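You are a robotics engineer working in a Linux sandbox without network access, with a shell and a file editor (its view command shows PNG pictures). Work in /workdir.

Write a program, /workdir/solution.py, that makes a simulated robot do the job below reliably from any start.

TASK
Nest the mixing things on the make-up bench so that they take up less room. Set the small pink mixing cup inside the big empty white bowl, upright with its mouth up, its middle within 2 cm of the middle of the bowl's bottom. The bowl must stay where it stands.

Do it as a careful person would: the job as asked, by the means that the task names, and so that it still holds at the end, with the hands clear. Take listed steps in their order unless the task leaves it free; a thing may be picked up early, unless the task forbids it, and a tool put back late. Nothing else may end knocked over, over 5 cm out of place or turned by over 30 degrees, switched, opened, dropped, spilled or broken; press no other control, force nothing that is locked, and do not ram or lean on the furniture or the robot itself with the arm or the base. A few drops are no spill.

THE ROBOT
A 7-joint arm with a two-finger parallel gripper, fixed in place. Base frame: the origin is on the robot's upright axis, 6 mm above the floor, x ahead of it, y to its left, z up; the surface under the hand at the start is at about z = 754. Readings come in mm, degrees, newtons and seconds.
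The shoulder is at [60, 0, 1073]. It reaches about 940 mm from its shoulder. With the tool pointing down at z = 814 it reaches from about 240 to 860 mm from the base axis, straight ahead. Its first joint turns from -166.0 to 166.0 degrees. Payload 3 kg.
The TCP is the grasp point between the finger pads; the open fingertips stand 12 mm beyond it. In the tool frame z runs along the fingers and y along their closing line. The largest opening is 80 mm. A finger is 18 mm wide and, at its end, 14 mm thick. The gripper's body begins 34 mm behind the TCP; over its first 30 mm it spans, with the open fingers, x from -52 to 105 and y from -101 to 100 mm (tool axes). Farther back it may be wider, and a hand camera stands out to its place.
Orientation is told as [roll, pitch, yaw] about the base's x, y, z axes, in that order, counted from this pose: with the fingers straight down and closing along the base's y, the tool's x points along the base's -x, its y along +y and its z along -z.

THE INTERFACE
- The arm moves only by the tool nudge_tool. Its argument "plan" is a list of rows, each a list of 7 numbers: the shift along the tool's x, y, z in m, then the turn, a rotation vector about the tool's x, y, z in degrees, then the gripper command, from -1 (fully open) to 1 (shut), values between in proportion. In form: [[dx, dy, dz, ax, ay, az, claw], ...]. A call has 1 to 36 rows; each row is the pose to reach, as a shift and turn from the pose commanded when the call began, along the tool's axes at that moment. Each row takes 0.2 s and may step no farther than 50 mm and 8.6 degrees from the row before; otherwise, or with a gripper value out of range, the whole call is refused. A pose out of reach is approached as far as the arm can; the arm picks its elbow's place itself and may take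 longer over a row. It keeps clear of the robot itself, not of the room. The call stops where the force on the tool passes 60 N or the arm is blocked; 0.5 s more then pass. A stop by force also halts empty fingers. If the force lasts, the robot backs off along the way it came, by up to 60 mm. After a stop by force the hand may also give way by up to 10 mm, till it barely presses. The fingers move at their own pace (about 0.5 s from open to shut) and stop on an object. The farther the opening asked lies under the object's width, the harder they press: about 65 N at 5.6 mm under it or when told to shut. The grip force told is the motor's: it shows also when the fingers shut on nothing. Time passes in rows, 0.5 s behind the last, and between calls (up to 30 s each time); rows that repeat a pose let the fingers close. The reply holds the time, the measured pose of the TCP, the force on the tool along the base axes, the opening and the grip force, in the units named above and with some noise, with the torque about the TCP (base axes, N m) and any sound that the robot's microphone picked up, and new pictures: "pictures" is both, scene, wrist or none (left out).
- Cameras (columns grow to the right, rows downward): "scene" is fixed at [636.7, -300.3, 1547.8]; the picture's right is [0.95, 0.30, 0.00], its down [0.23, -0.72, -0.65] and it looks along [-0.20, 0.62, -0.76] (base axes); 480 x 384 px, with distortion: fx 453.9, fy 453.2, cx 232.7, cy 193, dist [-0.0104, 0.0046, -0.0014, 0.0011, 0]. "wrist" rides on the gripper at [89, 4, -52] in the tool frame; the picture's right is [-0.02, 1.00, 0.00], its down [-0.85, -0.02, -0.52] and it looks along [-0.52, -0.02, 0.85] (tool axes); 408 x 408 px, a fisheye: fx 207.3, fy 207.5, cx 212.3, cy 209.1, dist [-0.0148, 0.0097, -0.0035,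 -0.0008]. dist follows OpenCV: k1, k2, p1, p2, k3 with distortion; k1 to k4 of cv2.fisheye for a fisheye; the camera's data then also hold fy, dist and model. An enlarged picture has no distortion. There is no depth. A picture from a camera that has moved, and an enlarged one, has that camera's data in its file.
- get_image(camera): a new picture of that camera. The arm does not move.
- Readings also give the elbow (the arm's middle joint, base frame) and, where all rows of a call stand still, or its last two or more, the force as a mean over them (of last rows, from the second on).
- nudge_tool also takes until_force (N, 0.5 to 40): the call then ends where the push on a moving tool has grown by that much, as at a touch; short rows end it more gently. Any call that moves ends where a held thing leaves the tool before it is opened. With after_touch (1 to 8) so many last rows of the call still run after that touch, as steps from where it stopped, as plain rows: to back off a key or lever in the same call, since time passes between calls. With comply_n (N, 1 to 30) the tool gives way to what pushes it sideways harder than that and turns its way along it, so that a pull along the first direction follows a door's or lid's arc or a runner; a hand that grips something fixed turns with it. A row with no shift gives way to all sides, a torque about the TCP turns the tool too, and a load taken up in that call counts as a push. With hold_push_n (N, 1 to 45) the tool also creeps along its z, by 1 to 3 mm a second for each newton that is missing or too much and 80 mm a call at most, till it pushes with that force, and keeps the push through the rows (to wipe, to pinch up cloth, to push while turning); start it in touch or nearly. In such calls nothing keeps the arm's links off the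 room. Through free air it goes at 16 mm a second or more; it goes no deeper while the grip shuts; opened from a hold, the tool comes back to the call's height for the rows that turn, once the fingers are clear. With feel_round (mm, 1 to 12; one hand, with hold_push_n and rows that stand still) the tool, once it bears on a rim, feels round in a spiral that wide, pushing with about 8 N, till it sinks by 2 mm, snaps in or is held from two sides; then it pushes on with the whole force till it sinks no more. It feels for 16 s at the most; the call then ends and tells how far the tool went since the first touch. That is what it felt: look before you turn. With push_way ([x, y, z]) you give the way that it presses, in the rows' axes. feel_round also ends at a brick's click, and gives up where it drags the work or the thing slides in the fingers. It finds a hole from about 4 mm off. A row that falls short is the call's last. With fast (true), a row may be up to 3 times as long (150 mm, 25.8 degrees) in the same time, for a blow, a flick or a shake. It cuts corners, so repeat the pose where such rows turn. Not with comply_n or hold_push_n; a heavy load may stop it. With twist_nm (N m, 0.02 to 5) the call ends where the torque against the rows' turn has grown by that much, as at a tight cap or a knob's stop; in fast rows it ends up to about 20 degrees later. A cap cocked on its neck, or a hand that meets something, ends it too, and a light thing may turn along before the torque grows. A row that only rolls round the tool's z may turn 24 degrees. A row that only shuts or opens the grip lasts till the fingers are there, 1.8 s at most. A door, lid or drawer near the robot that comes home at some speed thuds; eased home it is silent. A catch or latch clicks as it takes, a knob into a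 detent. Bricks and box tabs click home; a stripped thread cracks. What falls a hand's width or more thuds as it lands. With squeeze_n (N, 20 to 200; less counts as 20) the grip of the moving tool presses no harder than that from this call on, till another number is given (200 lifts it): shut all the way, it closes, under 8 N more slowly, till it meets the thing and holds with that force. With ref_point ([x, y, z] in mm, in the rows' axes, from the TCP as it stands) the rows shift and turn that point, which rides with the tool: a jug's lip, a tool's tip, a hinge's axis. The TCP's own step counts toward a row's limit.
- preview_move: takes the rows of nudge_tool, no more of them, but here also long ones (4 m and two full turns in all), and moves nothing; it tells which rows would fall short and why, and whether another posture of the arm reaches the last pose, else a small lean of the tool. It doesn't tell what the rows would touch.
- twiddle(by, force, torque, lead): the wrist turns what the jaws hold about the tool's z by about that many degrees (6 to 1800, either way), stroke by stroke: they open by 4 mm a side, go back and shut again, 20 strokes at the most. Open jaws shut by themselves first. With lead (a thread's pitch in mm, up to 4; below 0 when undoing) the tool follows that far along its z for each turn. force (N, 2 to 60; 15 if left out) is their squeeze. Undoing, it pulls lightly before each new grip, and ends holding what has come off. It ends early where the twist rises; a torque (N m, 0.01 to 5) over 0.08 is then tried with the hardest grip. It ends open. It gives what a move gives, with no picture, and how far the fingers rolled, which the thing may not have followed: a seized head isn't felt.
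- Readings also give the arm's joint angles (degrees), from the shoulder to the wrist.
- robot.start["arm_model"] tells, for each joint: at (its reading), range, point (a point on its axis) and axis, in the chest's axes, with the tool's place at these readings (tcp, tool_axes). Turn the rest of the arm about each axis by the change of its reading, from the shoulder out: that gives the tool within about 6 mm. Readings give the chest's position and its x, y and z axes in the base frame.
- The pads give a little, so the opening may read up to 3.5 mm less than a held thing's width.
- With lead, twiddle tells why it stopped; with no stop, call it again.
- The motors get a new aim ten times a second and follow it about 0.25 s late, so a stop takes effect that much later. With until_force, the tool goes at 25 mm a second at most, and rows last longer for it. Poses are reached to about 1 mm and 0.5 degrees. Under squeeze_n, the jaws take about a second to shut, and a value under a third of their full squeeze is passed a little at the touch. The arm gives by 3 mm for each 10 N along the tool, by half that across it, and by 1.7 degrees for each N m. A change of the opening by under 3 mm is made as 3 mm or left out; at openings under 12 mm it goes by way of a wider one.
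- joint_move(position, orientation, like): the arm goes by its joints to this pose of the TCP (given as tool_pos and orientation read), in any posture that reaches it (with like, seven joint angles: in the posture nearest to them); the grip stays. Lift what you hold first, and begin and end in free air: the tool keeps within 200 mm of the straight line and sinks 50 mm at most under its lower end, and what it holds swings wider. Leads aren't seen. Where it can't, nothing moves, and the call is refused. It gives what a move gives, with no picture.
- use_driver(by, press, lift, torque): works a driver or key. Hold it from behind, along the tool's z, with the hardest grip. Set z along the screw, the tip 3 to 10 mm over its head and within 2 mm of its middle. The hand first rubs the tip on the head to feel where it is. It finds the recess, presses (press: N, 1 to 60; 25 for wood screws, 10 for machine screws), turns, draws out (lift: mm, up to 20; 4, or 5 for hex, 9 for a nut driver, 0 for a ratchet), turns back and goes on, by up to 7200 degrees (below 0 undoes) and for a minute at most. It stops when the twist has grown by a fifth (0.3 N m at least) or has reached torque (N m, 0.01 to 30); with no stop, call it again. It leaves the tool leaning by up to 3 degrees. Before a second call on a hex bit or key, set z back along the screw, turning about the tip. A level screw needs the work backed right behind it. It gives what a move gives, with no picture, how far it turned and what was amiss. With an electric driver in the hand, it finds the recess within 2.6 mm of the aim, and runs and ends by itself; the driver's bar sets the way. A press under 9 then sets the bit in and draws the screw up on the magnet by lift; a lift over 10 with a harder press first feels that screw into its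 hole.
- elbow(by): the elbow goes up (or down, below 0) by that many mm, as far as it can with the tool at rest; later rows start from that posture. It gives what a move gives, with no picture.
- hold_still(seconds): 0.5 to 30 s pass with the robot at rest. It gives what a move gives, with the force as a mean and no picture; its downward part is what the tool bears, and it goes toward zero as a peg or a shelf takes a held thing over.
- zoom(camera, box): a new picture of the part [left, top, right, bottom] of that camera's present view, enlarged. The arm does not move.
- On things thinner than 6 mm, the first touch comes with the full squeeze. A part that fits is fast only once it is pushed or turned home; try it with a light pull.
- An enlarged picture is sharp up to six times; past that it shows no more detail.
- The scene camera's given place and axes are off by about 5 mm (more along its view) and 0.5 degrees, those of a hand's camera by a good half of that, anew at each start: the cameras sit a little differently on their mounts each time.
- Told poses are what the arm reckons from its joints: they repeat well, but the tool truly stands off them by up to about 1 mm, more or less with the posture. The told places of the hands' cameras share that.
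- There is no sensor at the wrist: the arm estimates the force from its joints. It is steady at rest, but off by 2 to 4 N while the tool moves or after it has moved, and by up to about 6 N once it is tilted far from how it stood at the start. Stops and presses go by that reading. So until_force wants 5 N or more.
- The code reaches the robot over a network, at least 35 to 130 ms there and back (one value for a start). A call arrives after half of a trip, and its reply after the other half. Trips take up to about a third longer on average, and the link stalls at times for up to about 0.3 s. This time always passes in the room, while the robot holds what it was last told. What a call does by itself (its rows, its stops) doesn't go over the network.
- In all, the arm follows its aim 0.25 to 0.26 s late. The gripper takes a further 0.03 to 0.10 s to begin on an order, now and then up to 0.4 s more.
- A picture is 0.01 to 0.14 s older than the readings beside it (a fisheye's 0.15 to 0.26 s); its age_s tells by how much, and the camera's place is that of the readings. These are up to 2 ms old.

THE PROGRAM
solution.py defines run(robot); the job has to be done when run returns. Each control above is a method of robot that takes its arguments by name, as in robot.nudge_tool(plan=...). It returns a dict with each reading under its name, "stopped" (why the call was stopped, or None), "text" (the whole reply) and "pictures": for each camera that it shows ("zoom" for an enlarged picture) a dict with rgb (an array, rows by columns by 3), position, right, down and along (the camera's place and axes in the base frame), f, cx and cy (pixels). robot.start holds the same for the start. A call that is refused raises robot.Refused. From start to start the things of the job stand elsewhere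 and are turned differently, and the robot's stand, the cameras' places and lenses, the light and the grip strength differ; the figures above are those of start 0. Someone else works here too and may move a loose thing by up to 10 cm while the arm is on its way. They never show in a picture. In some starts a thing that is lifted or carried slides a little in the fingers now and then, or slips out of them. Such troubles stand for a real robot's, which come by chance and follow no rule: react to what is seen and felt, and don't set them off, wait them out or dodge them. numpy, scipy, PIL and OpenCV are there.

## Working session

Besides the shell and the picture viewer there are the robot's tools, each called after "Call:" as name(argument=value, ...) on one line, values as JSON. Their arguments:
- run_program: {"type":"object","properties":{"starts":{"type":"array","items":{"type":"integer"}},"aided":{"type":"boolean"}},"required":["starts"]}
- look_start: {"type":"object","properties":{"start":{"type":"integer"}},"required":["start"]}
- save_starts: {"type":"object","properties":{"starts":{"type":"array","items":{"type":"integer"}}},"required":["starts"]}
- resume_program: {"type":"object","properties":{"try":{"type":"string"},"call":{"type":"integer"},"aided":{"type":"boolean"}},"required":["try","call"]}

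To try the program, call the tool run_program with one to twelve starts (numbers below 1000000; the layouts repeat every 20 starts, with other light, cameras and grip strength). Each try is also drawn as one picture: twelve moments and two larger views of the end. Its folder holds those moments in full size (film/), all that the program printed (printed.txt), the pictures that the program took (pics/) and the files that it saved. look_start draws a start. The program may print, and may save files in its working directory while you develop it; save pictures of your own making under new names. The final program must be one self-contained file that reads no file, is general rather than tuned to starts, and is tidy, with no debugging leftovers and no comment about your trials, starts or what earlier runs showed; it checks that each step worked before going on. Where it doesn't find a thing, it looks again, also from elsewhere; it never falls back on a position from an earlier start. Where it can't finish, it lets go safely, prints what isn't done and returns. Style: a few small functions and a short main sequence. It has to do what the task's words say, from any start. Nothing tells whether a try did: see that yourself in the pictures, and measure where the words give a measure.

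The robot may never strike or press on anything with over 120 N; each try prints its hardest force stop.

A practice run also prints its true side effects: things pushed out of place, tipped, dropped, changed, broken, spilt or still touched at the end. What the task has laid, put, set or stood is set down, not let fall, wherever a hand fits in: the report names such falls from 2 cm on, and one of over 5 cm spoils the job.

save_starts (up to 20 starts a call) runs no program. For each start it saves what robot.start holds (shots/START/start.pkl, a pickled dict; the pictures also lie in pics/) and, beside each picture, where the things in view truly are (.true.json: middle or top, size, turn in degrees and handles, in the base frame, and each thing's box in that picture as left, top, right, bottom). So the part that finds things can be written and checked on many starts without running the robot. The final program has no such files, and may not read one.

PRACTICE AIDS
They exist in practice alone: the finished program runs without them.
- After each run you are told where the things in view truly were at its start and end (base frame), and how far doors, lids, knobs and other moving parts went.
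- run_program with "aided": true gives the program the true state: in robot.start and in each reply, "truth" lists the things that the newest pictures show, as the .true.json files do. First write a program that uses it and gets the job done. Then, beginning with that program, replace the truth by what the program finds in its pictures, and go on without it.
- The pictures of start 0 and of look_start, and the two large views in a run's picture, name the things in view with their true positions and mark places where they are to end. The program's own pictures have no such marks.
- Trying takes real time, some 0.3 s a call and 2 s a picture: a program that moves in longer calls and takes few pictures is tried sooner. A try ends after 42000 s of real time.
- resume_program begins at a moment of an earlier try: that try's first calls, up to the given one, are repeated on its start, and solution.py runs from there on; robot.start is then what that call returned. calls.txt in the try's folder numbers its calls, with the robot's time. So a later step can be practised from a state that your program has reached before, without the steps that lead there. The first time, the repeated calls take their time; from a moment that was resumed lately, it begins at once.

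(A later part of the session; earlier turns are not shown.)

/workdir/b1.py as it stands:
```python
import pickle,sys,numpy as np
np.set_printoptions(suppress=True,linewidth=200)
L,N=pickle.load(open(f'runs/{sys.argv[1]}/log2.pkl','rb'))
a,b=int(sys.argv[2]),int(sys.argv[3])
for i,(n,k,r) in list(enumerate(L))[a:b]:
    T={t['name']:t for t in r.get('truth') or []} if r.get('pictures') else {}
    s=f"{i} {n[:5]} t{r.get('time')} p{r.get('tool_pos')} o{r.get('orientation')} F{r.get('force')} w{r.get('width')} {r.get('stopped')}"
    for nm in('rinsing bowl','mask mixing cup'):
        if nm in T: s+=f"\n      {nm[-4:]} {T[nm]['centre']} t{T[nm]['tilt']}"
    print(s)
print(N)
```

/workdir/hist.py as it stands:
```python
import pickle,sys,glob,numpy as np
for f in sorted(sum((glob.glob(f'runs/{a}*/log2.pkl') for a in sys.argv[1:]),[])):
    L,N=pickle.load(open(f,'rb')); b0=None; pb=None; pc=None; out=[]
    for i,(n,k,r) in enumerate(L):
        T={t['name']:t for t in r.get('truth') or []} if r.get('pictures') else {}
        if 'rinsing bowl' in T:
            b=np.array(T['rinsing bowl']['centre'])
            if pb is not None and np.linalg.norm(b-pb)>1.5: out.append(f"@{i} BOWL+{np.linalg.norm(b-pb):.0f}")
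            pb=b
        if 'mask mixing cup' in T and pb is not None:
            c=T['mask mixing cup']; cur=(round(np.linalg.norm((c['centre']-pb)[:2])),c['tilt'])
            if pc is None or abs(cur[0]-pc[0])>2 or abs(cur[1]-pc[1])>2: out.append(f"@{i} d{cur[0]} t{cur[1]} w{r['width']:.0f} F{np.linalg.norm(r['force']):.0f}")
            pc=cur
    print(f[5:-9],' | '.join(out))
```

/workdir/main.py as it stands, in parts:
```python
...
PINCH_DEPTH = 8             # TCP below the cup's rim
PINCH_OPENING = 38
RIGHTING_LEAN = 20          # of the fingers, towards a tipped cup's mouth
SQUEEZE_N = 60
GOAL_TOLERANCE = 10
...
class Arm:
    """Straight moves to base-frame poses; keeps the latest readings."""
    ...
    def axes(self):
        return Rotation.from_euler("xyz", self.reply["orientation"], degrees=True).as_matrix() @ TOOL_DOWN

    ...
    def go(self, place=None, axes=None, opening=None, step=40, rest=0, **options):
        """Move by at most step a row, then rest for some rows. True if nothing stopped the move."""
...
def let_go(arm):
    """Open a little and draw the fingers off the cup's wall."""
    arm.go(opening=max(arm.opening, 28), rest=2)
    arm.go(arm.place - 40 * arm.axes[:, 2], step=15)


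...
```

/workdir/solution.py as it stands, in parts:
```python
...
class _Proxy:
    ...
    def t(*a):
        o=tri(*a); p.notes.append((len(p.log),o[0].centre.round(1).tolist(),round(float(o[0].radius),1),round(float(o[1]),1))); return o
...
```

```bash
cd /workdir && python b1.py 018_start33 17 30; python hist.py 009 010
```

```text
17 nudge t49.4 p[462.0, 500.0, 934.2] o[0.2, 0.1, -9.0] F[-0.6, 0.5, 1.6] w80.0 None
      bowl [348.0, 451.0, 801.0] t0
       cup [503.0, 549.0, 796.0] t81
18 nudge t52.8 p[462.3, 499.9, 935.8] o[0.1, 0.1, 71.3] F[0.1, 1.0, 1.1] w80.0 None
      bowl [348.0, 451.0, 801.0] t0
       cup [503.0, 549.0, 796.0] t81
19 nudge t56.2 p[462.1, 500.4, 934.8] o[0.0, 0.4, 151.2] F[-0.7, 2.7, -0.1] w80.0 None
      bowl [348.0, 451.0, 801.0] t0
       cup [503.0, 549.0, 796.0] t81
20 nudge t58.8 p[494.1, 546.2, 857.0] o[-20.0, -0.6, 109.9] F[-0.6, 2.3, 1.0] w48.0 None
21 nudge t60.8 p[505.6, 549.1, 825.6] o[-19.3, 0.2, 109.5] F[0.5, 2.4, 4.0] w48.0 None
22 nudge t62.1 p[504.3, 549.3, 826.1] o[-20.9, 0.1, 109.5] F[0.4, 1.4, 4.3] w33.2 None
      bowl [340.0, 444.0, 801.0] t0
       cup [501.0, 549.0, 796.0] t81
23 nudge t63.2 p[506.1, 548.8, 826.5] o[-19.9, -0.3, 110.0] F[-0.3, 1.8, 2.7] w24.4 None
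      bowl [340.0, 444.0, 801.0] t0
       cup [495.0, 544.0, 798.0] t74
24 nudge t64.6 p[511.5, 551.6, 828.6] o[-19.8, 0.5, 109.6] F[0.1, 2.2, -0.3] w12.6 None
      bowl [340.0, 444.0, 801.0] t0
       cup [496.0, 549.0, 802.0] t54
25 nudge t66.2 p[523.4, 555.9, 833.6] o[-20.0, -0.3, 109.7] F[-1.6, 0.5, 4.8] w5.0 None
      bowl [340.0, 444.0, 801.0] t0
       cup [505.0, 550.0, 801.0] t28
26 nudge t67.9 p[541.3, 562.3, 820.4] o[9.9, 0.3, 109.7] F[0.4, 0.8, -1.2] w4.8 None
27 nudge t69.2 p[541.1, 562.9, 814.0] o[10.0, 0.3, 109.6] F[-1.0, 1.3, 0.5] w4.8 stopped in row 4: the force on the tool changed by as much as was asked; the commanded pose now lies on the row's line, as far along as the tool got
28 nudge t70.6 p[541.1, 562.9, 814.0] o[10.0, 0.3, 109.6] F[-0.7, 1.3, 0.2] w27.6 None
29 nudge t71.8 p[547.1, 564.9, 853.3] o[10.0, 0.3, 109.6] F[-0.3, -0.1, -1.3] w27.6 None
[(36, [340.3, 442.8, 837.6], 80.6, 0.6), (41, [509.8, 553.9, 822.4], 33.8, 0.6)]
009_start30 @0 d409 t0 w80 F0 | @9 d479 t0 w80 F0 | @18 d1 t1 w5 F2
009_start31 @1 d254 t0 w80 F2 | @14 d0 t1 w5 F2
009_start32 @0 d303 t0 w80 F0 | @9 d395 t0 w80 F1 | @18 d1 t1 w4 F1
009_start33 @0 d293 t0 w80 F0 | @14 d1 t1 w4 F4
009_start34 @0 d323 t0 w80 F0 | @14 d3 t1 w4 F2
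009_start35 @0 d514 t0 w80 F0 | @14 d19 t0 w0 F2 | @32 d2 t0 w5 F1
009_start36 @0 d315 t0 w80 F0 | @14 d2 t0 w4 F1
009_start37 @0 d352 t0 w80 F0 | @14 d4 t0 w4 F1 | @19 BOWL+2 | @19 d1 t0 w28 F3
009_start38 @0 d462 t0 w80 F0 | @14 d2 t1 w5 F2
009_start39 @0 d207 t0 w80 F0 | @9 d260 t0 w80 F2 | @18 d1 t1 w4 F2
009_start50 @0 d409 t0 w80 F0 | @14 d2 t1 w4 F3
009_start51 @0 d254 t0 w80 F0 | @14 d1 t0 w4 F3
010_start35 @0 d514 t0 w80 F0 | @9 d556 t0 w80 F2 | @18 d1 t0 w4 F3
010_start52 @0 d303 t0 w80 F0 | @14 d3 t1 w4 F4
010_start53 @0 d293 t0 w80 F0 | @14 d2 t0 w4 F2
010_start54 @1 d323 t0 w80 F2 | @14 d2 t1 w4 F3
010_start55 @1 d514 t0 w80 F1 | @14 d0 t1 w4 F2
010_start56 @1 d315 t0 w80 F1 | @14 d2 t0 w4 F1
010_start57 @0 d352 t0 w80 F0 | @14 d2 t1 w4 F2
010_start58 @0 d462 t0 w80 F0 | @14 d2 t0 w5 F2 | @19 BOWL+4
010_start59 @0 d207 t0 w80 F0 | @9 d162 t0 w80 F2 | @18 d1 t1 w3 F4
010_start60 @0 d479 t0 w80 F0 | @9 d401 t0 w80 F3 | @18 d1 t1 w4 F1
010_start61 @0 d388 t0 w80 F0 | @14 d1 t0 w4 F1
010_start62 @0 d270 t0 w80 F0 | @14 d2 t1 w4 F1
```

```bash
cd /workdir && sed -n 14,22p runs/010_start58/calls.txt | cut -c1-160; cat > opentail.py <<'E'


def run(robot):
    a=Arm(robot); a.opening=0
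    def tell(tag):
        T={t['name']:t for t in a.reply['truth']}
        print(tag,a.reply['tool_pos'],a.reply['width'],[(T[n]['centre'],T[n]['tilt']) for n in('rinsing bowl','mask mixing cup') if n in T])
    a.go(pictures='wrist'); tell('start')
    for o in (14,18,22,25,28,32):
        a.go(opening=o,rest=2,pictures='wrist'); tell(o)
    a.go(a.place-40*a.axes[:,2],step=15,rest=2,pictures='wrist'); tell('out')
E
cat main.py opentail.py > solution.py
```

```text
14 36.9 s nudge_tool
15 38.5 s nudge_tool
16 41.8 s nudge_tool
17 43.1 s nudge_tool
18 44.3 s nudge_tool
19 45.9 s nudge_tool
20 47.3 s nudge_tool
21 53.1 s nudge_tool
```

Call:
resume_program(try="010_start58", call=16, aided=true)

```text
start 58: the program ran to its end; ended at 52 s after 8 calls; force stops 0; side effects: none; picture: runs/019_start58/film.png
truly, at the start (base frame, mm): mask mixing cup middle [693.0, 474.0, 782.0], turned 138.0 degrees; rinse bowl top [233.0, 436.0, 759.0], turned 142.0 degrees; rinsing bowl middle [233.0, 436.0, 789.0], turned 142.0 degrees; tool pot middle [-53.0, 571.0, 804.0], turned -21.0 degrees; palette lid middle [146.0, 652.0, 767.0], turned to -0.0 degrees (shut 0.0, open 115.0); eyeshadow palette middle [147.0, 652.0, 759.0], turned -41.0 degrees; nail polish cap middle [-125.0, 563.0, 796.0], turned 19.0 degrees
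truly, at the end (base frame, mm): mask mixing cup middle [232.0, 431.0, 787.0], turned 170.0 degrees; rinse bowl top [232.0, 432.0, 759.0], turned 142.0 degrees; rinsing bowl middle [232.0, 432.0, 789.0], turned 142.0 degrees; middle bench drawer middle [295.0, 476.0, 647.0], slid to 37.8 (shut 0.0, open 280.0); palette lid middle [146.0, 652.0, 767.0], turned to -0.0 degrees (shut 0.0, open 115.0); silver ring middle [317.0, 696.0, 762.0], turned -88.0 degrees; tool pot middle [-53.0, 571.0, 804.0], turned -21.0 degrees; ring dish middle [317.0, 712.0, 762.0], turned -88.0 degrees; gold ring middle [316.0, 728.0, 762.0], turned -88.0 degrees; face cloth middle [456.0, 670.0, 755.0], its own corners [[380.0, 594.0, 755.0], [527.0, 594.0, 755.0], [530.0, 742.0, 755.0], [383.0, 741.0, 756.0]], 100% lying open; left bench drawer middle [-97.0, 469.0, 647.0], slid to 31.8 (shut 0.0, open 280.0); kabuki brush middle [214.0, 776.0, 794.0], turned -61.0 degrees; nail polish cap middle [-125.0, 563.0, 796.0], turned 19.0 degrees; nail polish bottle middle [-125.0, 563.0, 778.0], turned 19.0 degrees; nail polish bottle middle [-80.0, 652.0, 778.0], turned 17.0 degrees; nail polish cap middle [-166.0, 583.0, 796.0], turned -10.0 degrees
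truly, parts that move: palette lid turns from 0 (shut) to 115 (open) degrees: -0 at the start, -0 to -0 on the way, -0 at the end; middle bench drawer slides from 0 (shut) to 280 (open) mm: 37.8 at the start, 37.8 to 37.8 on the way, 37.8 at the end; left bench drawer slides from 0 (shut) to 280 (open) mm: 31.8 at the start, 31.8 to 31.8 on the way, 31.8 at the end; right bench drawer slides from 0 (shut) to 280 (open) mm: 0 at the start, 0 to 0 on the way, 0 at the end; glass cleaner trigger turns from 0 (shut) to 22 (open) degrees: -0 at the start, -0 to -0 on the way, -0 at the end; face brush head turns from 0 (shut) to 360 (open) degrees: 0 at the start, 0 to 0 on the way, 0 at the end; soap pump slides from 0 (shut) to 11 (open) mm: -0 at the start, -0 to -0 on the way, -0 at the end; mask pump slides from 0 (shut) to 11 (open) mm: -0 at the start, -0 to -0 on the way, -0 at the end
start [221.0, 405.4, 802.4] 4.7 [([233.0, 438.0, 789.0], 0), ([233.0, 435.0, 787.0], 0)]
14 [221.0, 405.4, 802.4] 13.6 [([233.0, 438.0, 789.0], 0), ([233.0, 435.0, 787.0], 0)]
18 [221.0, 405.4, 802.4] 17.7 [([233.0, 438.0, 789.0], 0), ([233.0, 435.0, 787.0], 0)]
22 [221.0, 405.4, 802.4] 21.7 [([233.0, 438.0, 789.0], 0), ([233.0, 435.0, 787.0], 0)]
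25 [221.0, 405.4, 802.4] 24.8 [([233.0, 436.0, 789.0], 0), ([232.0, 433.0, 787.0], 0)]
28 [221.0, 405.4, 802.4] 27.6 [([233.0, 435.0, 789.0], 0), ([232.0, 433.0, 787.0], 0)]
32 [221.0, 405.4, 802.4] 31.6 [([232.0, 432.0, 789.0], 0), ([232.0, 431.0, 787.0], 0)]
out [218.3, 398.5, 841.2] 31.6 [([232.0, 432.0, 789.0], 0), ([232.0, 431.0, 787.0], 0)]
```

```bash
cd /workdir && cp main.py main_v3.py && python - <<'E'
s=open('main.py').read()
old='''    """Open a little and draw the fingers off the cup's wall."""
    arm.go(opening=max(arm.opening, 28), rest=2)
'''
new='''    """Open only a little, to keep the outer finger off the bowl, and draw the fingers off the cup's wall."""
    if arm.opening == 0:
        arm.go(opening=arm.reply["width"] + RELEASE_GAP, rest=2)
'''
assert old in s
s=s.replace(old,new).replace("PINCH_OPENING = 38\n","PINCH_OPENING = 38\nRELEASE_GAP = 14\n")
open('main.py','w').write(s)
E
python -m pyflakes main.py 2>&1 | head; awk 'length>120' main.py; cat main.py devtail.py > solution.py
```

```text
python3.13: No module named pyflakes
```

Call:
run_program(starts=[37,58,34,52,35,39], aided=true)

```text
start 37: the program ran to its end; ended at 50 s after 21 calls; force stops 0; side effects: none; picture: runs/020_start37/film.png
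truly, at the start (base frame, mm): mask mixing cup middle [569.0, 568.0, 791.0], turned 85.0 degrees; rinse bowl top [227.0, 484.0, 768.0], turned 133.0 degrees; rinsing bowl middle [227.0, 484.0, 798.0], turned 133.0 degrees; tool pot middle [28.0, 627.0, 813.0], turned -14.0 degrees; palette lid middle [187.0, 652.0, 776.0], turned to -0.0 degrees (shut 0.0, open 115.0); eyeshadow palette middle [187.0, 652.0, 767.0], turned -33.0 degrees; nail polish cap middle [-40.0, 622.0, 802.0], turned -11.0 degrees; nail polish cap middle [-118.0, 534.0, 802.0], turned -19.0 degrees; nail polish bottle middle [-40.0, 622.0, 785.0], turned -11.0 degrees; nail polish bottle middle [-118.0, 534.0, 785.0], turned -19.0 degrees; kabuki brush middle [251.0, 781.0, 802.0], turned -72.0 degrees; nail polish cap middle [-97.0, 684.0, 802.0], turned 37.0 degrees; middle bench drawer middle [347.0, 530.0, 656.0], slid to 30.1 (shut 0.0, open 280.0)
truly, at the end (base frame, mm): 
truly, parts that move: palette lid turns from 0 (shut) to 115 (open) degrees: -0 at the start, -0 to -0 on the way, -0 at the end; middle bench drawer slides from 0 (shut) to 280 (open) mm: 30.1 at the start, 30.1 to 30.1 on the way, 30.1 at the end; left bench drawer slides from 0 (shut) to 280 (open) mm: 0 at the start, 0 to 0 on the way, 0 at the end
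Done: the cup stands in the bowl, 3 mm from its middle.

start 58: the program ran to its end; ended at 63 s after 25 calls; force stops 0; side effects: none; picture: runs/020_start58/film.png
truly, at the start (base frame, mm): mask mixing cup middle [693.0, 474.0, 782.0], turned 138.0 degrees; rinse bowl top [233.0, 436.0, 759.0], turned 142.0 degrees; rinsing bowl middle [233.0, 436.0, 789.0], turned 142.0 degrees; tool pot middle [-53.0, 571.0, 804.0], turned -21.0 degrees; palette lid middle [146.0, 652.0, 767.0], turned to -0.0 degrees (shut 0.0, open 115.0); eyeshadow palette middle [147.0, 652.0, 759.0], turned -41.0 degrees; nail polish cap middle [-125.0, 563.0, 796.0], turned 19.0 degrees
truly, at the end (base frame, mm): 
truly, parts that move: palette lid turns from 0 (shut) to 115 (open) degrees: -0 at the start, -0 to -0 on the way, -0 at the end; middle bench drawer slides from 0 (shut) to 280 (open) mm: 37.8 at the start, 37.8 to 37.8 on the way, 37.8 at the end; left bench drawer slides from 0 (shut) to 280 (open) mm: 31.8 at the start, 31.8 to 31.8 on the way, 31.8 at the end; right bench drawer slides from 0 (shut) to 280 (open) mm: 0 at the start, 0 to 0 on the way, 0 at the end; glass cleaner trigger turns from 0 (shut) to 22 (open) degrees: -0 at the start, -0 to -0 on the way, -0 at the end; face brush head turns from 0 (shut) to 360 (open) degrees: 0 at the start, 0 to 0 on the way, 0 at the end; soap pump slides from 0 (shut) to 11 (open) mm: -0 at the start, -0 to -0 on the way, -0 at the end; mask pump slides from 0 (shut) to 11 (open) mm: -0 at the start, -0 to -0 on the way, -0 at the end
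Done: the cup stands in the bowl, 3 mm from its middle.

start 34: the program ran to its end; ended at 62 s after 25 calls; force stops 0; side effects: none; picture: runs/020_start34/film.png
truly, at the start (base frame, mm): mask mixing cup middle [665.0, 425.0, 789.0], turned -136.0 degrees; rinse bowl top [344.0, 388.0, 767.0], turned -180.0 degrees; tool pot middle [88.0, 575.0, 812.0], turned 25.0 degrees; nail polish cap middle [9.0, 583.0, 798.0], turned -2.0 degrees; nail polish cap middle [-37.0, 588.0, 798.0], turned -16.0 degrees; nail polish bottle middle [9.0, 583.0, 782.0], turned -2.0 degrees; nail polish cap middle [-9.0, 629.0, 798.0], turned 11.0 degrees; rinsing bowl middle [344.0, 388.0, 797.0], turned -180.0 degrees; nail polish bottle middle [-37.0, 588.0, 782.0], turned -16.0 degrees; nail polish bottle middle [-9.0, 629.0, 782.0], turned 11.0 degrees; palette lid middle [260.0, 621.0, 774.0], turned to -0.0 degrees (shut 0.0, open 115.0); eyeshadow palette middle [260.0, 621.0, 766.0], turned 64.0 degrees
truly, at the end (base frame, mm): mask mixing cup middle [345.0, 387.0, 794.0], turned -114.0 degrees; rinse bowl top [344.0, 388.0, 767.0], turned -180.0 degrees
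truly, parts that move: palette lid turns from 0 (shut) to 115 (open) degrees: -0 at the start, -0 to -0 on the way, -0 at the end; middle bench drawer slides from 0 (shut) to 280 (open) mm: 0 at the start, 0 to 0 on the way, 0 at the end; face brush head turns from 0 (shut) to 360 (open) degrees: 0 at the start, 0 to 0 on the way, 0 at the end; jewellery bath button slides from 0 (shut) to 2 (open) mm: -0 at the start, -0 to -0 on the way, -0 at the end; mask pump slides from 0 (shut) to 11 (open) mm: -0 at the start, -0 to -0 on the way, -0 at the end; glass cleaner trigger turns from 0 (shut) to 22 (open) degrees: -0 at the start, -0 to -0 on the way, -0 at the end; soap pump slides from 0 (shut) to 11 (open) mm: -0 at the start, -0 to -0 on the way, -0 at the end
Done: the cup stands in the bowl, 3 mm from its middle.

start 52: the program ran to its end; ended at 52 s after 21 calls; force stops 0; side effects: none; picture: runs/020_start52/film.png
truly, at the start (base frame, mm): mask mixing cup middle [753.0, 474.0, 786.0], turned 112.0 degrees; rinse bowl top [451.0, 499.0, 763.0], turned 31.0 degrees; tool pot middle [-26.0, 628.0, 808.0], turned 3.0 degrees; nail polish cap middle [-75.0, 590.0, 797.0], turned 5.0 degrees; palette lid middle [107.0, 686.0, 771.0], turned to -0.0 degrees (shut 0.0, open 115.0); eyeshadow palette middle [107.0, 687.0, 763.0], turned 15.0 degrees; nail polish bottle middle [-75.0, 590.0, 780.0], turned 5.0 degrees; nail polish cap middle [-121.0, 590.0, 797.0], turned -9.0 degrees; nail polish cap middle [-98.0, 634.0, 797.0], turned 18.0 degrees; kabuki brush middle [203.0, 753.0, 798.0], turned -39.0 degrees; rinsing bowl middle [451.0, 499.0, 793.0], turned 31.0 degrees; nail polish bottle middle [-121.0, 590.0, 780.0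], turned -9.0 degrees; nail polish bottle middle [-98.0, 634.0, 780.0], turned 18.0 degrees
truly, at the end (base frame, mm): mask mixing cup middle [453.0, 499.0, 791.0], turned 129.0 degrees
truly, parts that move: palette lid turns from 0 (shut) to 115 (open) degrees: -0 at the start, -0 to -0 on the way, -0 at the end; middle bench drawer slides from 0 (shut) to 280 (open) mm: 0 at the start, 0 to 0 on the way, 0 at the end; face brush head turns from 0 (shut) to 360 (open) degrees: 0 at the start, 0 to 0 on the way, 0 at the end; jewellery bath button slides from 0 (shut) to 2 (open) mm: -0 at the start, -0 to -0 on the way, -0 at the end; face brush button slides from 0 (shut) to 2 (open) mm: -0 at the start, -0 to -0 on the way, -0 at the end; right bench drawer slides from 0 (shut) to 280 (open) mm: 0 at the start, 0 to 0 on the way, 0 at the end; mask pump slides from 0 (shut) to 11 (open) mm: -0 at the start, -0 to -0 on the way, -0 at the end; soap pump slides from 0 (shut) to 11 (open) mm: -0 at the start, -0 to -0 on the way, -0 at the end
Done: the cup stands in the bowl, 2 mm from its middle.

start 35: the program ran to its end; ended at 63 s after 25 calls; force stops 0; side effects: none; picture: runs/020_start35/film.png
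truly, at the start (base frame, mm): mask mixing cup middle [786.0, 358.0, 790.0], turned 62.0 degrees; rinse bowl top [273.0, 388.0, 767.0], turned -51.0 degrees; rinsing bowl middle [273.0, 388.0, 797.0], turned -51.0 degrees
truly, at the end (base frame, mm): mask mixing cup middle [274.0, 388.0, 795.0], turned 97.0 degrees; rinse bowl top [273.0, 389.0, 767.0], turned -51.0 degrees
truly, parts that move: palette lid turns from 0 (shut) to 115 (open) degrees: -0 at the start, -0 to -0 on the way, -0 at the end; right bench drawer slides from 0 (shut) to 280 (open) mm: -0 at the start, -0 to -0 on the way, -0 at the end; soap pump slides from 0 (shut) to 11 (open) mm: -0 at the start, -0 to -0 on the way, -0 at the end; glass cleaner trigger turns from 0 (shut) to 22 (open) degrees: -0 at the start, -0 to -0 on the way, -0 at the end; mask pump slides from 0 (shut) to 11 (open) mm: -0 at the start, -0 to -0 on the way, -0 at the end; jewellery bath button slides from 0 (shut) to 2 (open) mm: -0 at the start, -0 to -0 on the way, -0 at the end
Done: the cup stands in the bowl, 3 mm from its middle.

start 39: the program ran to its end; ended at 48 s after 21 calls; force stops 0; side effects: none; picture: runs/020_start39/film.png
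truly, at the start (base frame, mm): mask mixing cup middle [653.0, 303.0, 792.0], turned -132.0 degrees; rinse bowl top [463.0, 386.0, 769.0], turned 72.0 degrees; palette lid middle [166.0, 575.0, 777.0], turned to -0.0 degrees (shut 0.0, open 115.0); eyeshadow palette middle [165.0, 576.0, 768.0], turned 26.0 degrees; rinsing bowl middle [463.0, 386.0, 799.0], turned 72.0 degrees; kabuki brush middle [285.0, 629.0, 803.0], turned -151.0 degrees; tool pot middle [14.0, 603.0, 814.0], turned -5.0 degrees; nail polish cap middle [-40.0, 573.0, 800.0], turned -3.0 degrees; nail polish bottle middle [-40.0, 573.0, 785.0], turned -3.0 degrees; silver ring middle [382.0, 596.0, 771.0], turned -155.0 degrees; nail polish cap middle [-86.0, 579.0, 800.0], turned -17.0 degrees; nail polish cap middle [-57.0, 619.0, 800.0], turned 10.0 degrees; ring dish middle [397.0, 603.0, 772.0], turned -155.0 degrees; nail polish bottle middle [-86.0, 579.0, 785.0], turned -17.0 degrees; gold ring middle [411.0, 610.0, 771.0], turned -155.0 degrees; middle bench drawer middle [361.0, 453.0, 657.0], slid to 0.0 (shut 0.0, open 280.0)
truly, at the end (base frame, mm): mask mixing cup middle [463.0, 386.0, 797.0], turned -113.0 degrees
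truly, parts that move: palette lid turns from 0 (shut) to 115 (open) degrees: -0 at the start, -0 to -0 on the way, -0 at the end; middle bench drawer slides from 0 (shut) to 280 (open) mm: 0 at the start, 0 to 0 on the way, 0 at the end; face brush head turns from 0 (shut) to 360 (open) degrees: 0 at the start, 0 to 0 on the way, 0 at the end; jewellery bath button slides from 0 (shut) to 2 (open) mm: -0 at the start, -0 to -0 on the way, -0 at the end; face brush button slides from 0 (shut) to 2 (open) mm: -0 at the start, -0 to -0 on the way, -0 at the end; right bench drawer slides from 0 (shut) to 280 (open) mm: 0 at the start, 0 to 0 on the way, 0 at the end
Done: the cup stands in the bowl, 3 mm from its middle.
```

```bash
cd /workdir && python hist.py 020; for s in 37 58 34 52 35 39; do python b1.py 020_start$s 10 40 | grep -E "bowl|cup" | tail -4 | tr -s ' ' | tr '\n' ' '; echo; done
python - <<'E'
import ast,re
s=open('/workdir/main.py').read(); t=ast.parse(s)
names=[n.name for n in ast.walk(t) if isinstance(n,(ast.FunctionDef,ast.ClassDef))]+[x.id for n in t.body if isinstance(n,ast.Assign) for x in n.targets]
print([n for n in names if len(re.findall(r'\b'+n+r'\b',s))<2])
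E
cat restail.py
```

```text
020_start34 @0 d323 t0 w80 F0 | @9 d383 t0 w80 F1 | @18 d2 t1 w3 F1
020_start35 @0 d514 t0 w80 F0 | @9 d571 t0 w80 F1 | @18 d1 t0 w4 F1
020_start37 @0 d352 t0 w80 F0 | @14 d2 t1 w4 F1
020_start39 @0 d207 t0 w80 F0 | @14 d1 t0 w5 F3
020_start52 @0 d303 t0 w80 F0 | @14 d3 t0 w4 F3
020_start58 @0 d462 t0 w80 F0 | @9 d400 t0 w80 F1 | @18 d2 t1 w5 F2
 bowl [227.0, 484.0, 798.0] t0  cup [226.0, 482.0, 881.0] t1  bowl [228.0, 485.0, 798.0] t0  cup [227.0, 481.0, 796.0] t0 
 bowl [233.0, 436.0, 789.0] t0  cup [233.0, 434.0, 872.0] t1  bowl [233.0, 437.0, 789.0] t0  cup [233.0, 435.0, 787.0] t0 
 bowl [344.0, 388.0, 797.0] t0  cup [345.0, 386.0, 876.0] t1  bowl [344.0, 388.0, 797.0] t0  cup [345.0, 387.0, 794.0] t0 
 bowl [451.0, 499.0, 793.0] t0  cup [454.0, 499.0, 874.0] t0  bowl [451.0, 499.0, 793.0] t0  cup [453.0, 499.0, 791.0] t0 
 bowl [273.0, 388.0, 797.0] t0  cup [274.0, 387.0, 877.0] t0  bowl [273.0, 389.0, 797.0] t0  cup [274.0, 388.0, 795.0] t0 
 bowl [463.0, 386.0, 799.0] t0  cup [464.0, 387.0, 884.0] t0  bowl [463.0, 386.0, 799.0] t0  cup [463.0, 386.0, 797.0] t0 
['run']

_A=Arm
class Arm(_A):
    def __init__(s,robot):
        _A.__init__(s,robot)
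        s.last_shut_at=np.array([x for x in robot.start['truth'] if x['name']=='mask mixing cup'][0]['centre'])+[30,-20,0]
        robot.start['pictures'].setdefault('scene',robot.start['pictures']['wrist'])
```

```bash
cd /workdir && cat main.py restail.py devtail.py > solution.py
```

```text
(no output)
```

Call:
resume_program(try="011_start33", call=20, aided=true)

```text
start 33: the program ran to its end; ended at 141 s after 39 calls; force stops 0; side effects: none; picture: runs/021_start33/film.png
truly, at the start (base frame, mm): mask mixing cup middle [636.0, 586.0, 793.0], turned -172.0 degrees; rinse bowl top [371.0, 461.0, 771.0], turned -139.0 degrees; rinsing bowl middle [371.0, 461.0, 801.0], turned -139.0 degrees
truly, at the end (base frame, mm): mask mixing cup middle [362.0, 455.0, 798.0], turned 108.0 degrees; rinse bowl top [362.0, 455.0, 771.0], turned -139.0 degrees
truly, parts that move: middle bench drawer slides from 0 (shut) to 280 (open) mm: 51.5 at the start, 51.5 to 51.5 on the way, 51.5 at the end; palette lid turns from 0 (shut) to 115 (open) degrees: -0 at the start, -0 to -0 on the way, -0 at the end; jewellery bath button slides from 0 (shut) to 2 (open) mm: -0 at the start, -0 to -0 on the way, -0 at the end; jewellery bath lid turns from 0 (shut) to 100 (open) degrees: -0 at the start, -0 to -0 on the way, -0 at the end; face brush head turns from 0 (shut) to 360 (open) degrees: 0 at the start, 0 to 0 on the way, 0 at the end; mask pump slides from 0 (shut) to 11 (open) mm: -0 at the start, -0 to -0 on the way, -0 at the end; face brush button slides from 0 (shut) to 2 (open) mm: -0 at the start, -0 to -0 on the way, -0 at the end
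@3 fit 0.48 tilt 83 true 81 err [ 0  3 -9]
@6 fit 0.48 tilt 82 true 81 err [ 1  3 -5]
The cup has tipped; standing it up.
Done: the cup stands in the bowl, 3 mm from its middle.
```

Call:
resume_program(try="013_start56", call=19, aided=true)

```text
start 56: the program ran to its end; ended at 143 s after 38 calls; force stops 0; side effects: none; picture: runs/022_start56/film.png
truly, at the start (base frame, mm): mask mixing cup middle [520.0, 365.0, 795.0], turned -57.0 degrees; rinse bowl top [215.0, 443.0, 772.0], turned -132.0 degrees
truly, at the end (base frame, mm): mask mixing cup middle [209.0, 451.0, 800.0], turned 94.0 degrees; rinse bowl top [209.0, 447.0, 772.0], turned -129.0 degrees
truly, parts that move: palette lid turns from 0 (shut) to 115 (open) degrees: -0 at the start, -0 to -0 on the way, -0 at the end; jewellery bath button slides from 0 (shut) to 2 (open) mm: -0 at the start, -0 to -0 on the way, -0 at the end; middle bench drawer slides from 0 (shut) to 280 (open) mm: 0 at the start, 0 to 0 on the way, 0 at the end; face brush head turns from 0 (shut) to 360 (open) degrees: 0 at the start, 0 to 0 on the way, 0 at the end; jewellery bath lid turns from 0 (shut) to 100 (open) degrees: -0 at the start, -0 to -0 on the way, -0 at the end; face brush button slides from 0 (shut) to 2 (open) mm: -0 at the start, -0 to -0 on the way, -0 at the end
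@4 fit 0.59 tilt 80 true 81 err [-1  1  2]
@7 fit 0.60 tilt 81 true 81 err [-1  1  3]
The cup has tipped; standing it up.
Done: the cup stands in the bowl, 6 mm from its middle.
```

```bash
cd /workdir && python hist.py 021 022; python b1.py 021_start33 0 3 | cut -c1-150;  python b1.py 022_start56 0 3 | cut -c1-150; python b1.py 022_start56 26 40 | cut -c1-150
```

```text
021_start33 @0 d16 t81 w80 F2 | @10 BOWL+4 | @10 d16 t74 w24 F2 | @11 d15 t56 w14 F2 | @12 d8 t29 w4 F3 | @18 d3 t0 w80 F1 | @32 BOWL+2
022_start56 @0 d173 t81 w80 F3 | @11 d172 t69 w24 F2 | @12 d174 t48 w15 F2 | @13 d158 t0 w0 F4 | @31 d1 t2 w4 F2 | @36 d4 t0 w18 F2
0 start t45.1 p[315.9, 396.9, 981.9] o[0.1, -0.1, 147.2] F[-0.3, 0.8, 1.6] w79.6 None
      bowl [366.0, 457.0, 801.0] t0
       cup [351.0, 451.0, 802.0] t81
1 nudge t50.5 p[342.4, 378.7, 994.9] o[0.1, -0.1, -6.9] F[-0.9, 1.4, 0.1] w79.6 None
      bowl [366.0, 457.0, 801.0] t0
       cup [351.0, 451.0, 802.0] t81
2 nudge t53.9 p[342.6, 378.9, 994.5] o[0.2, 0.0, 73.3] F[-1.3, 2.2, 0.0] w79.6 None
      bowl [366.0, 457.0, 801.0] t0
       cup [351.0, 451.0, 802.0] t81
[(22, [362.3, 455.0, 837.6], 80.4, 0.6), (28, [358.1, 457.9, 825.1], 34.6, 0.5)]
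0 start t52.4 p[342.3, 368.6, 934.8] o[0.1, -0.2, 152.6] F[0.5, 1.5, 2.2] w79.9 None
      bowl [209.0, 447.0, 802.0] t0
       cup [380.0, 421.0, 798.0] t81
1 nudge t53.3 p[341.9, 368.3, 977.5] o[0.0, -0.1, 152.5] F[0.3, -0.5, 1.9] w79.9 None
2 nudge t59.1 p[367.3, 352.0, 994.6] o[-0.1, -0.2, -11.0] F[0.5, 0.9, 2.6] w79.9 None
      bowl [209.0, 447.0, 802.0] t0
       cup [380.0, 421.0, 798.0] t81
[(21, [209.3, 445.2, 843.6], 79.8, 0.4), (27, [367.0, 436.8, 826.2], 33.8, 0.3)]
26 nudge t118.7 p[329.2, 390.4, 865.8] o[0.0, -0.1, 145.5] F[0.5, -1.3, 2.1] w79.6 None
      bowl [209.0, 447.0, 802.0] t0
       cup [367.0, 436.0, 795.0] t0
27 nudge t120.1 p[343.4, 403.7, 867.6] o[-10.0, 0.4, 145.1] F[0.2, -0.7, 1.9] w61.5 None
      bowl [209.0, 447.0, 802.0] t0
       cup [367.0, 436.0, 795.0] t0
28 nudge t122.9 p[348.5, 410.8, 817.7] o[-10.2, -0.1, 144.8] F[-0.6, 0.2, 2.5] w37.6 None
29 nudge t124.6 p[348.5, 410.8, 817.7] o[-10.2, -0.2, 144.8] F[-0.6, 0.1, 2.6] w4.1 None
30 nudge t126.6 p[348.7, 410.9, 910.6] o[-10.1, -0.1, 144.8] F[-0.1, 0.4, 1.0] w3.6 None
31 nudge t128.5 p[199.5, 415.4, 910.6] o[-10.2, -0.3, 161.2] F[1.1, 1.0, 1.6] w3.6 None
      bowl [209.0, 447.0, 802.0] t0
       cup [210.0, 447.0, 888.0] t2
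32 nudge t130.3 p[199.0, 414.7, 850.0] o[-10.0, 0.3, 161.7] F[-1.0, 0.2, 1.4] w3.6 None
33 nudge t133.4 p[199.4, 414.9, 824.1] o[-9.9, -0.3, 161.7] F[0.4, 1.7, 2.6] w3.6 stopped in row 13: the force on the tool changed by as much as was a
34 nudge t134.8 p[199.4, 414.9, 824.1] o[-9.9, -0.3, 161.7] F[0.0, 0.2, 2.4] w17.7 None
35 nudge t135.9 p[197.3, 408.6, 863.0] o[-9.9, -0.3, 161.7] F[-0.2, 0.4, 2.0] w17.7 None
36 nudge t137.5 p[196.8, 408.5, 953.9] o[-9.9, -0.3, 161.7] F[-0.7, 2.0, 1.1] w17.7 None
      bowl [209.0, 447.0, 802.0] t0
       cup [209.0, 451.0, 800.0] t0
[(21, [209.3, 445.2, 843.6], 79.8, 0.4), (27, [367.0, 436.8, 826.2], 33.8, 0.3)]
```

```bash
cd /workdir && cp main.py solution.py && grep -nE "open\(|pickle|truth|import " solution.py; python -c "import solution" && wc -l solution.py && md5sum solution.py
```

```text
6:from collections import namedtuple
8:import cv2
9:import numpy as np
10:from scipy.spatial.transform import Rotation
537 solution.py
f6b5f939148eb78afbbe1387007e003e  solution.py
```

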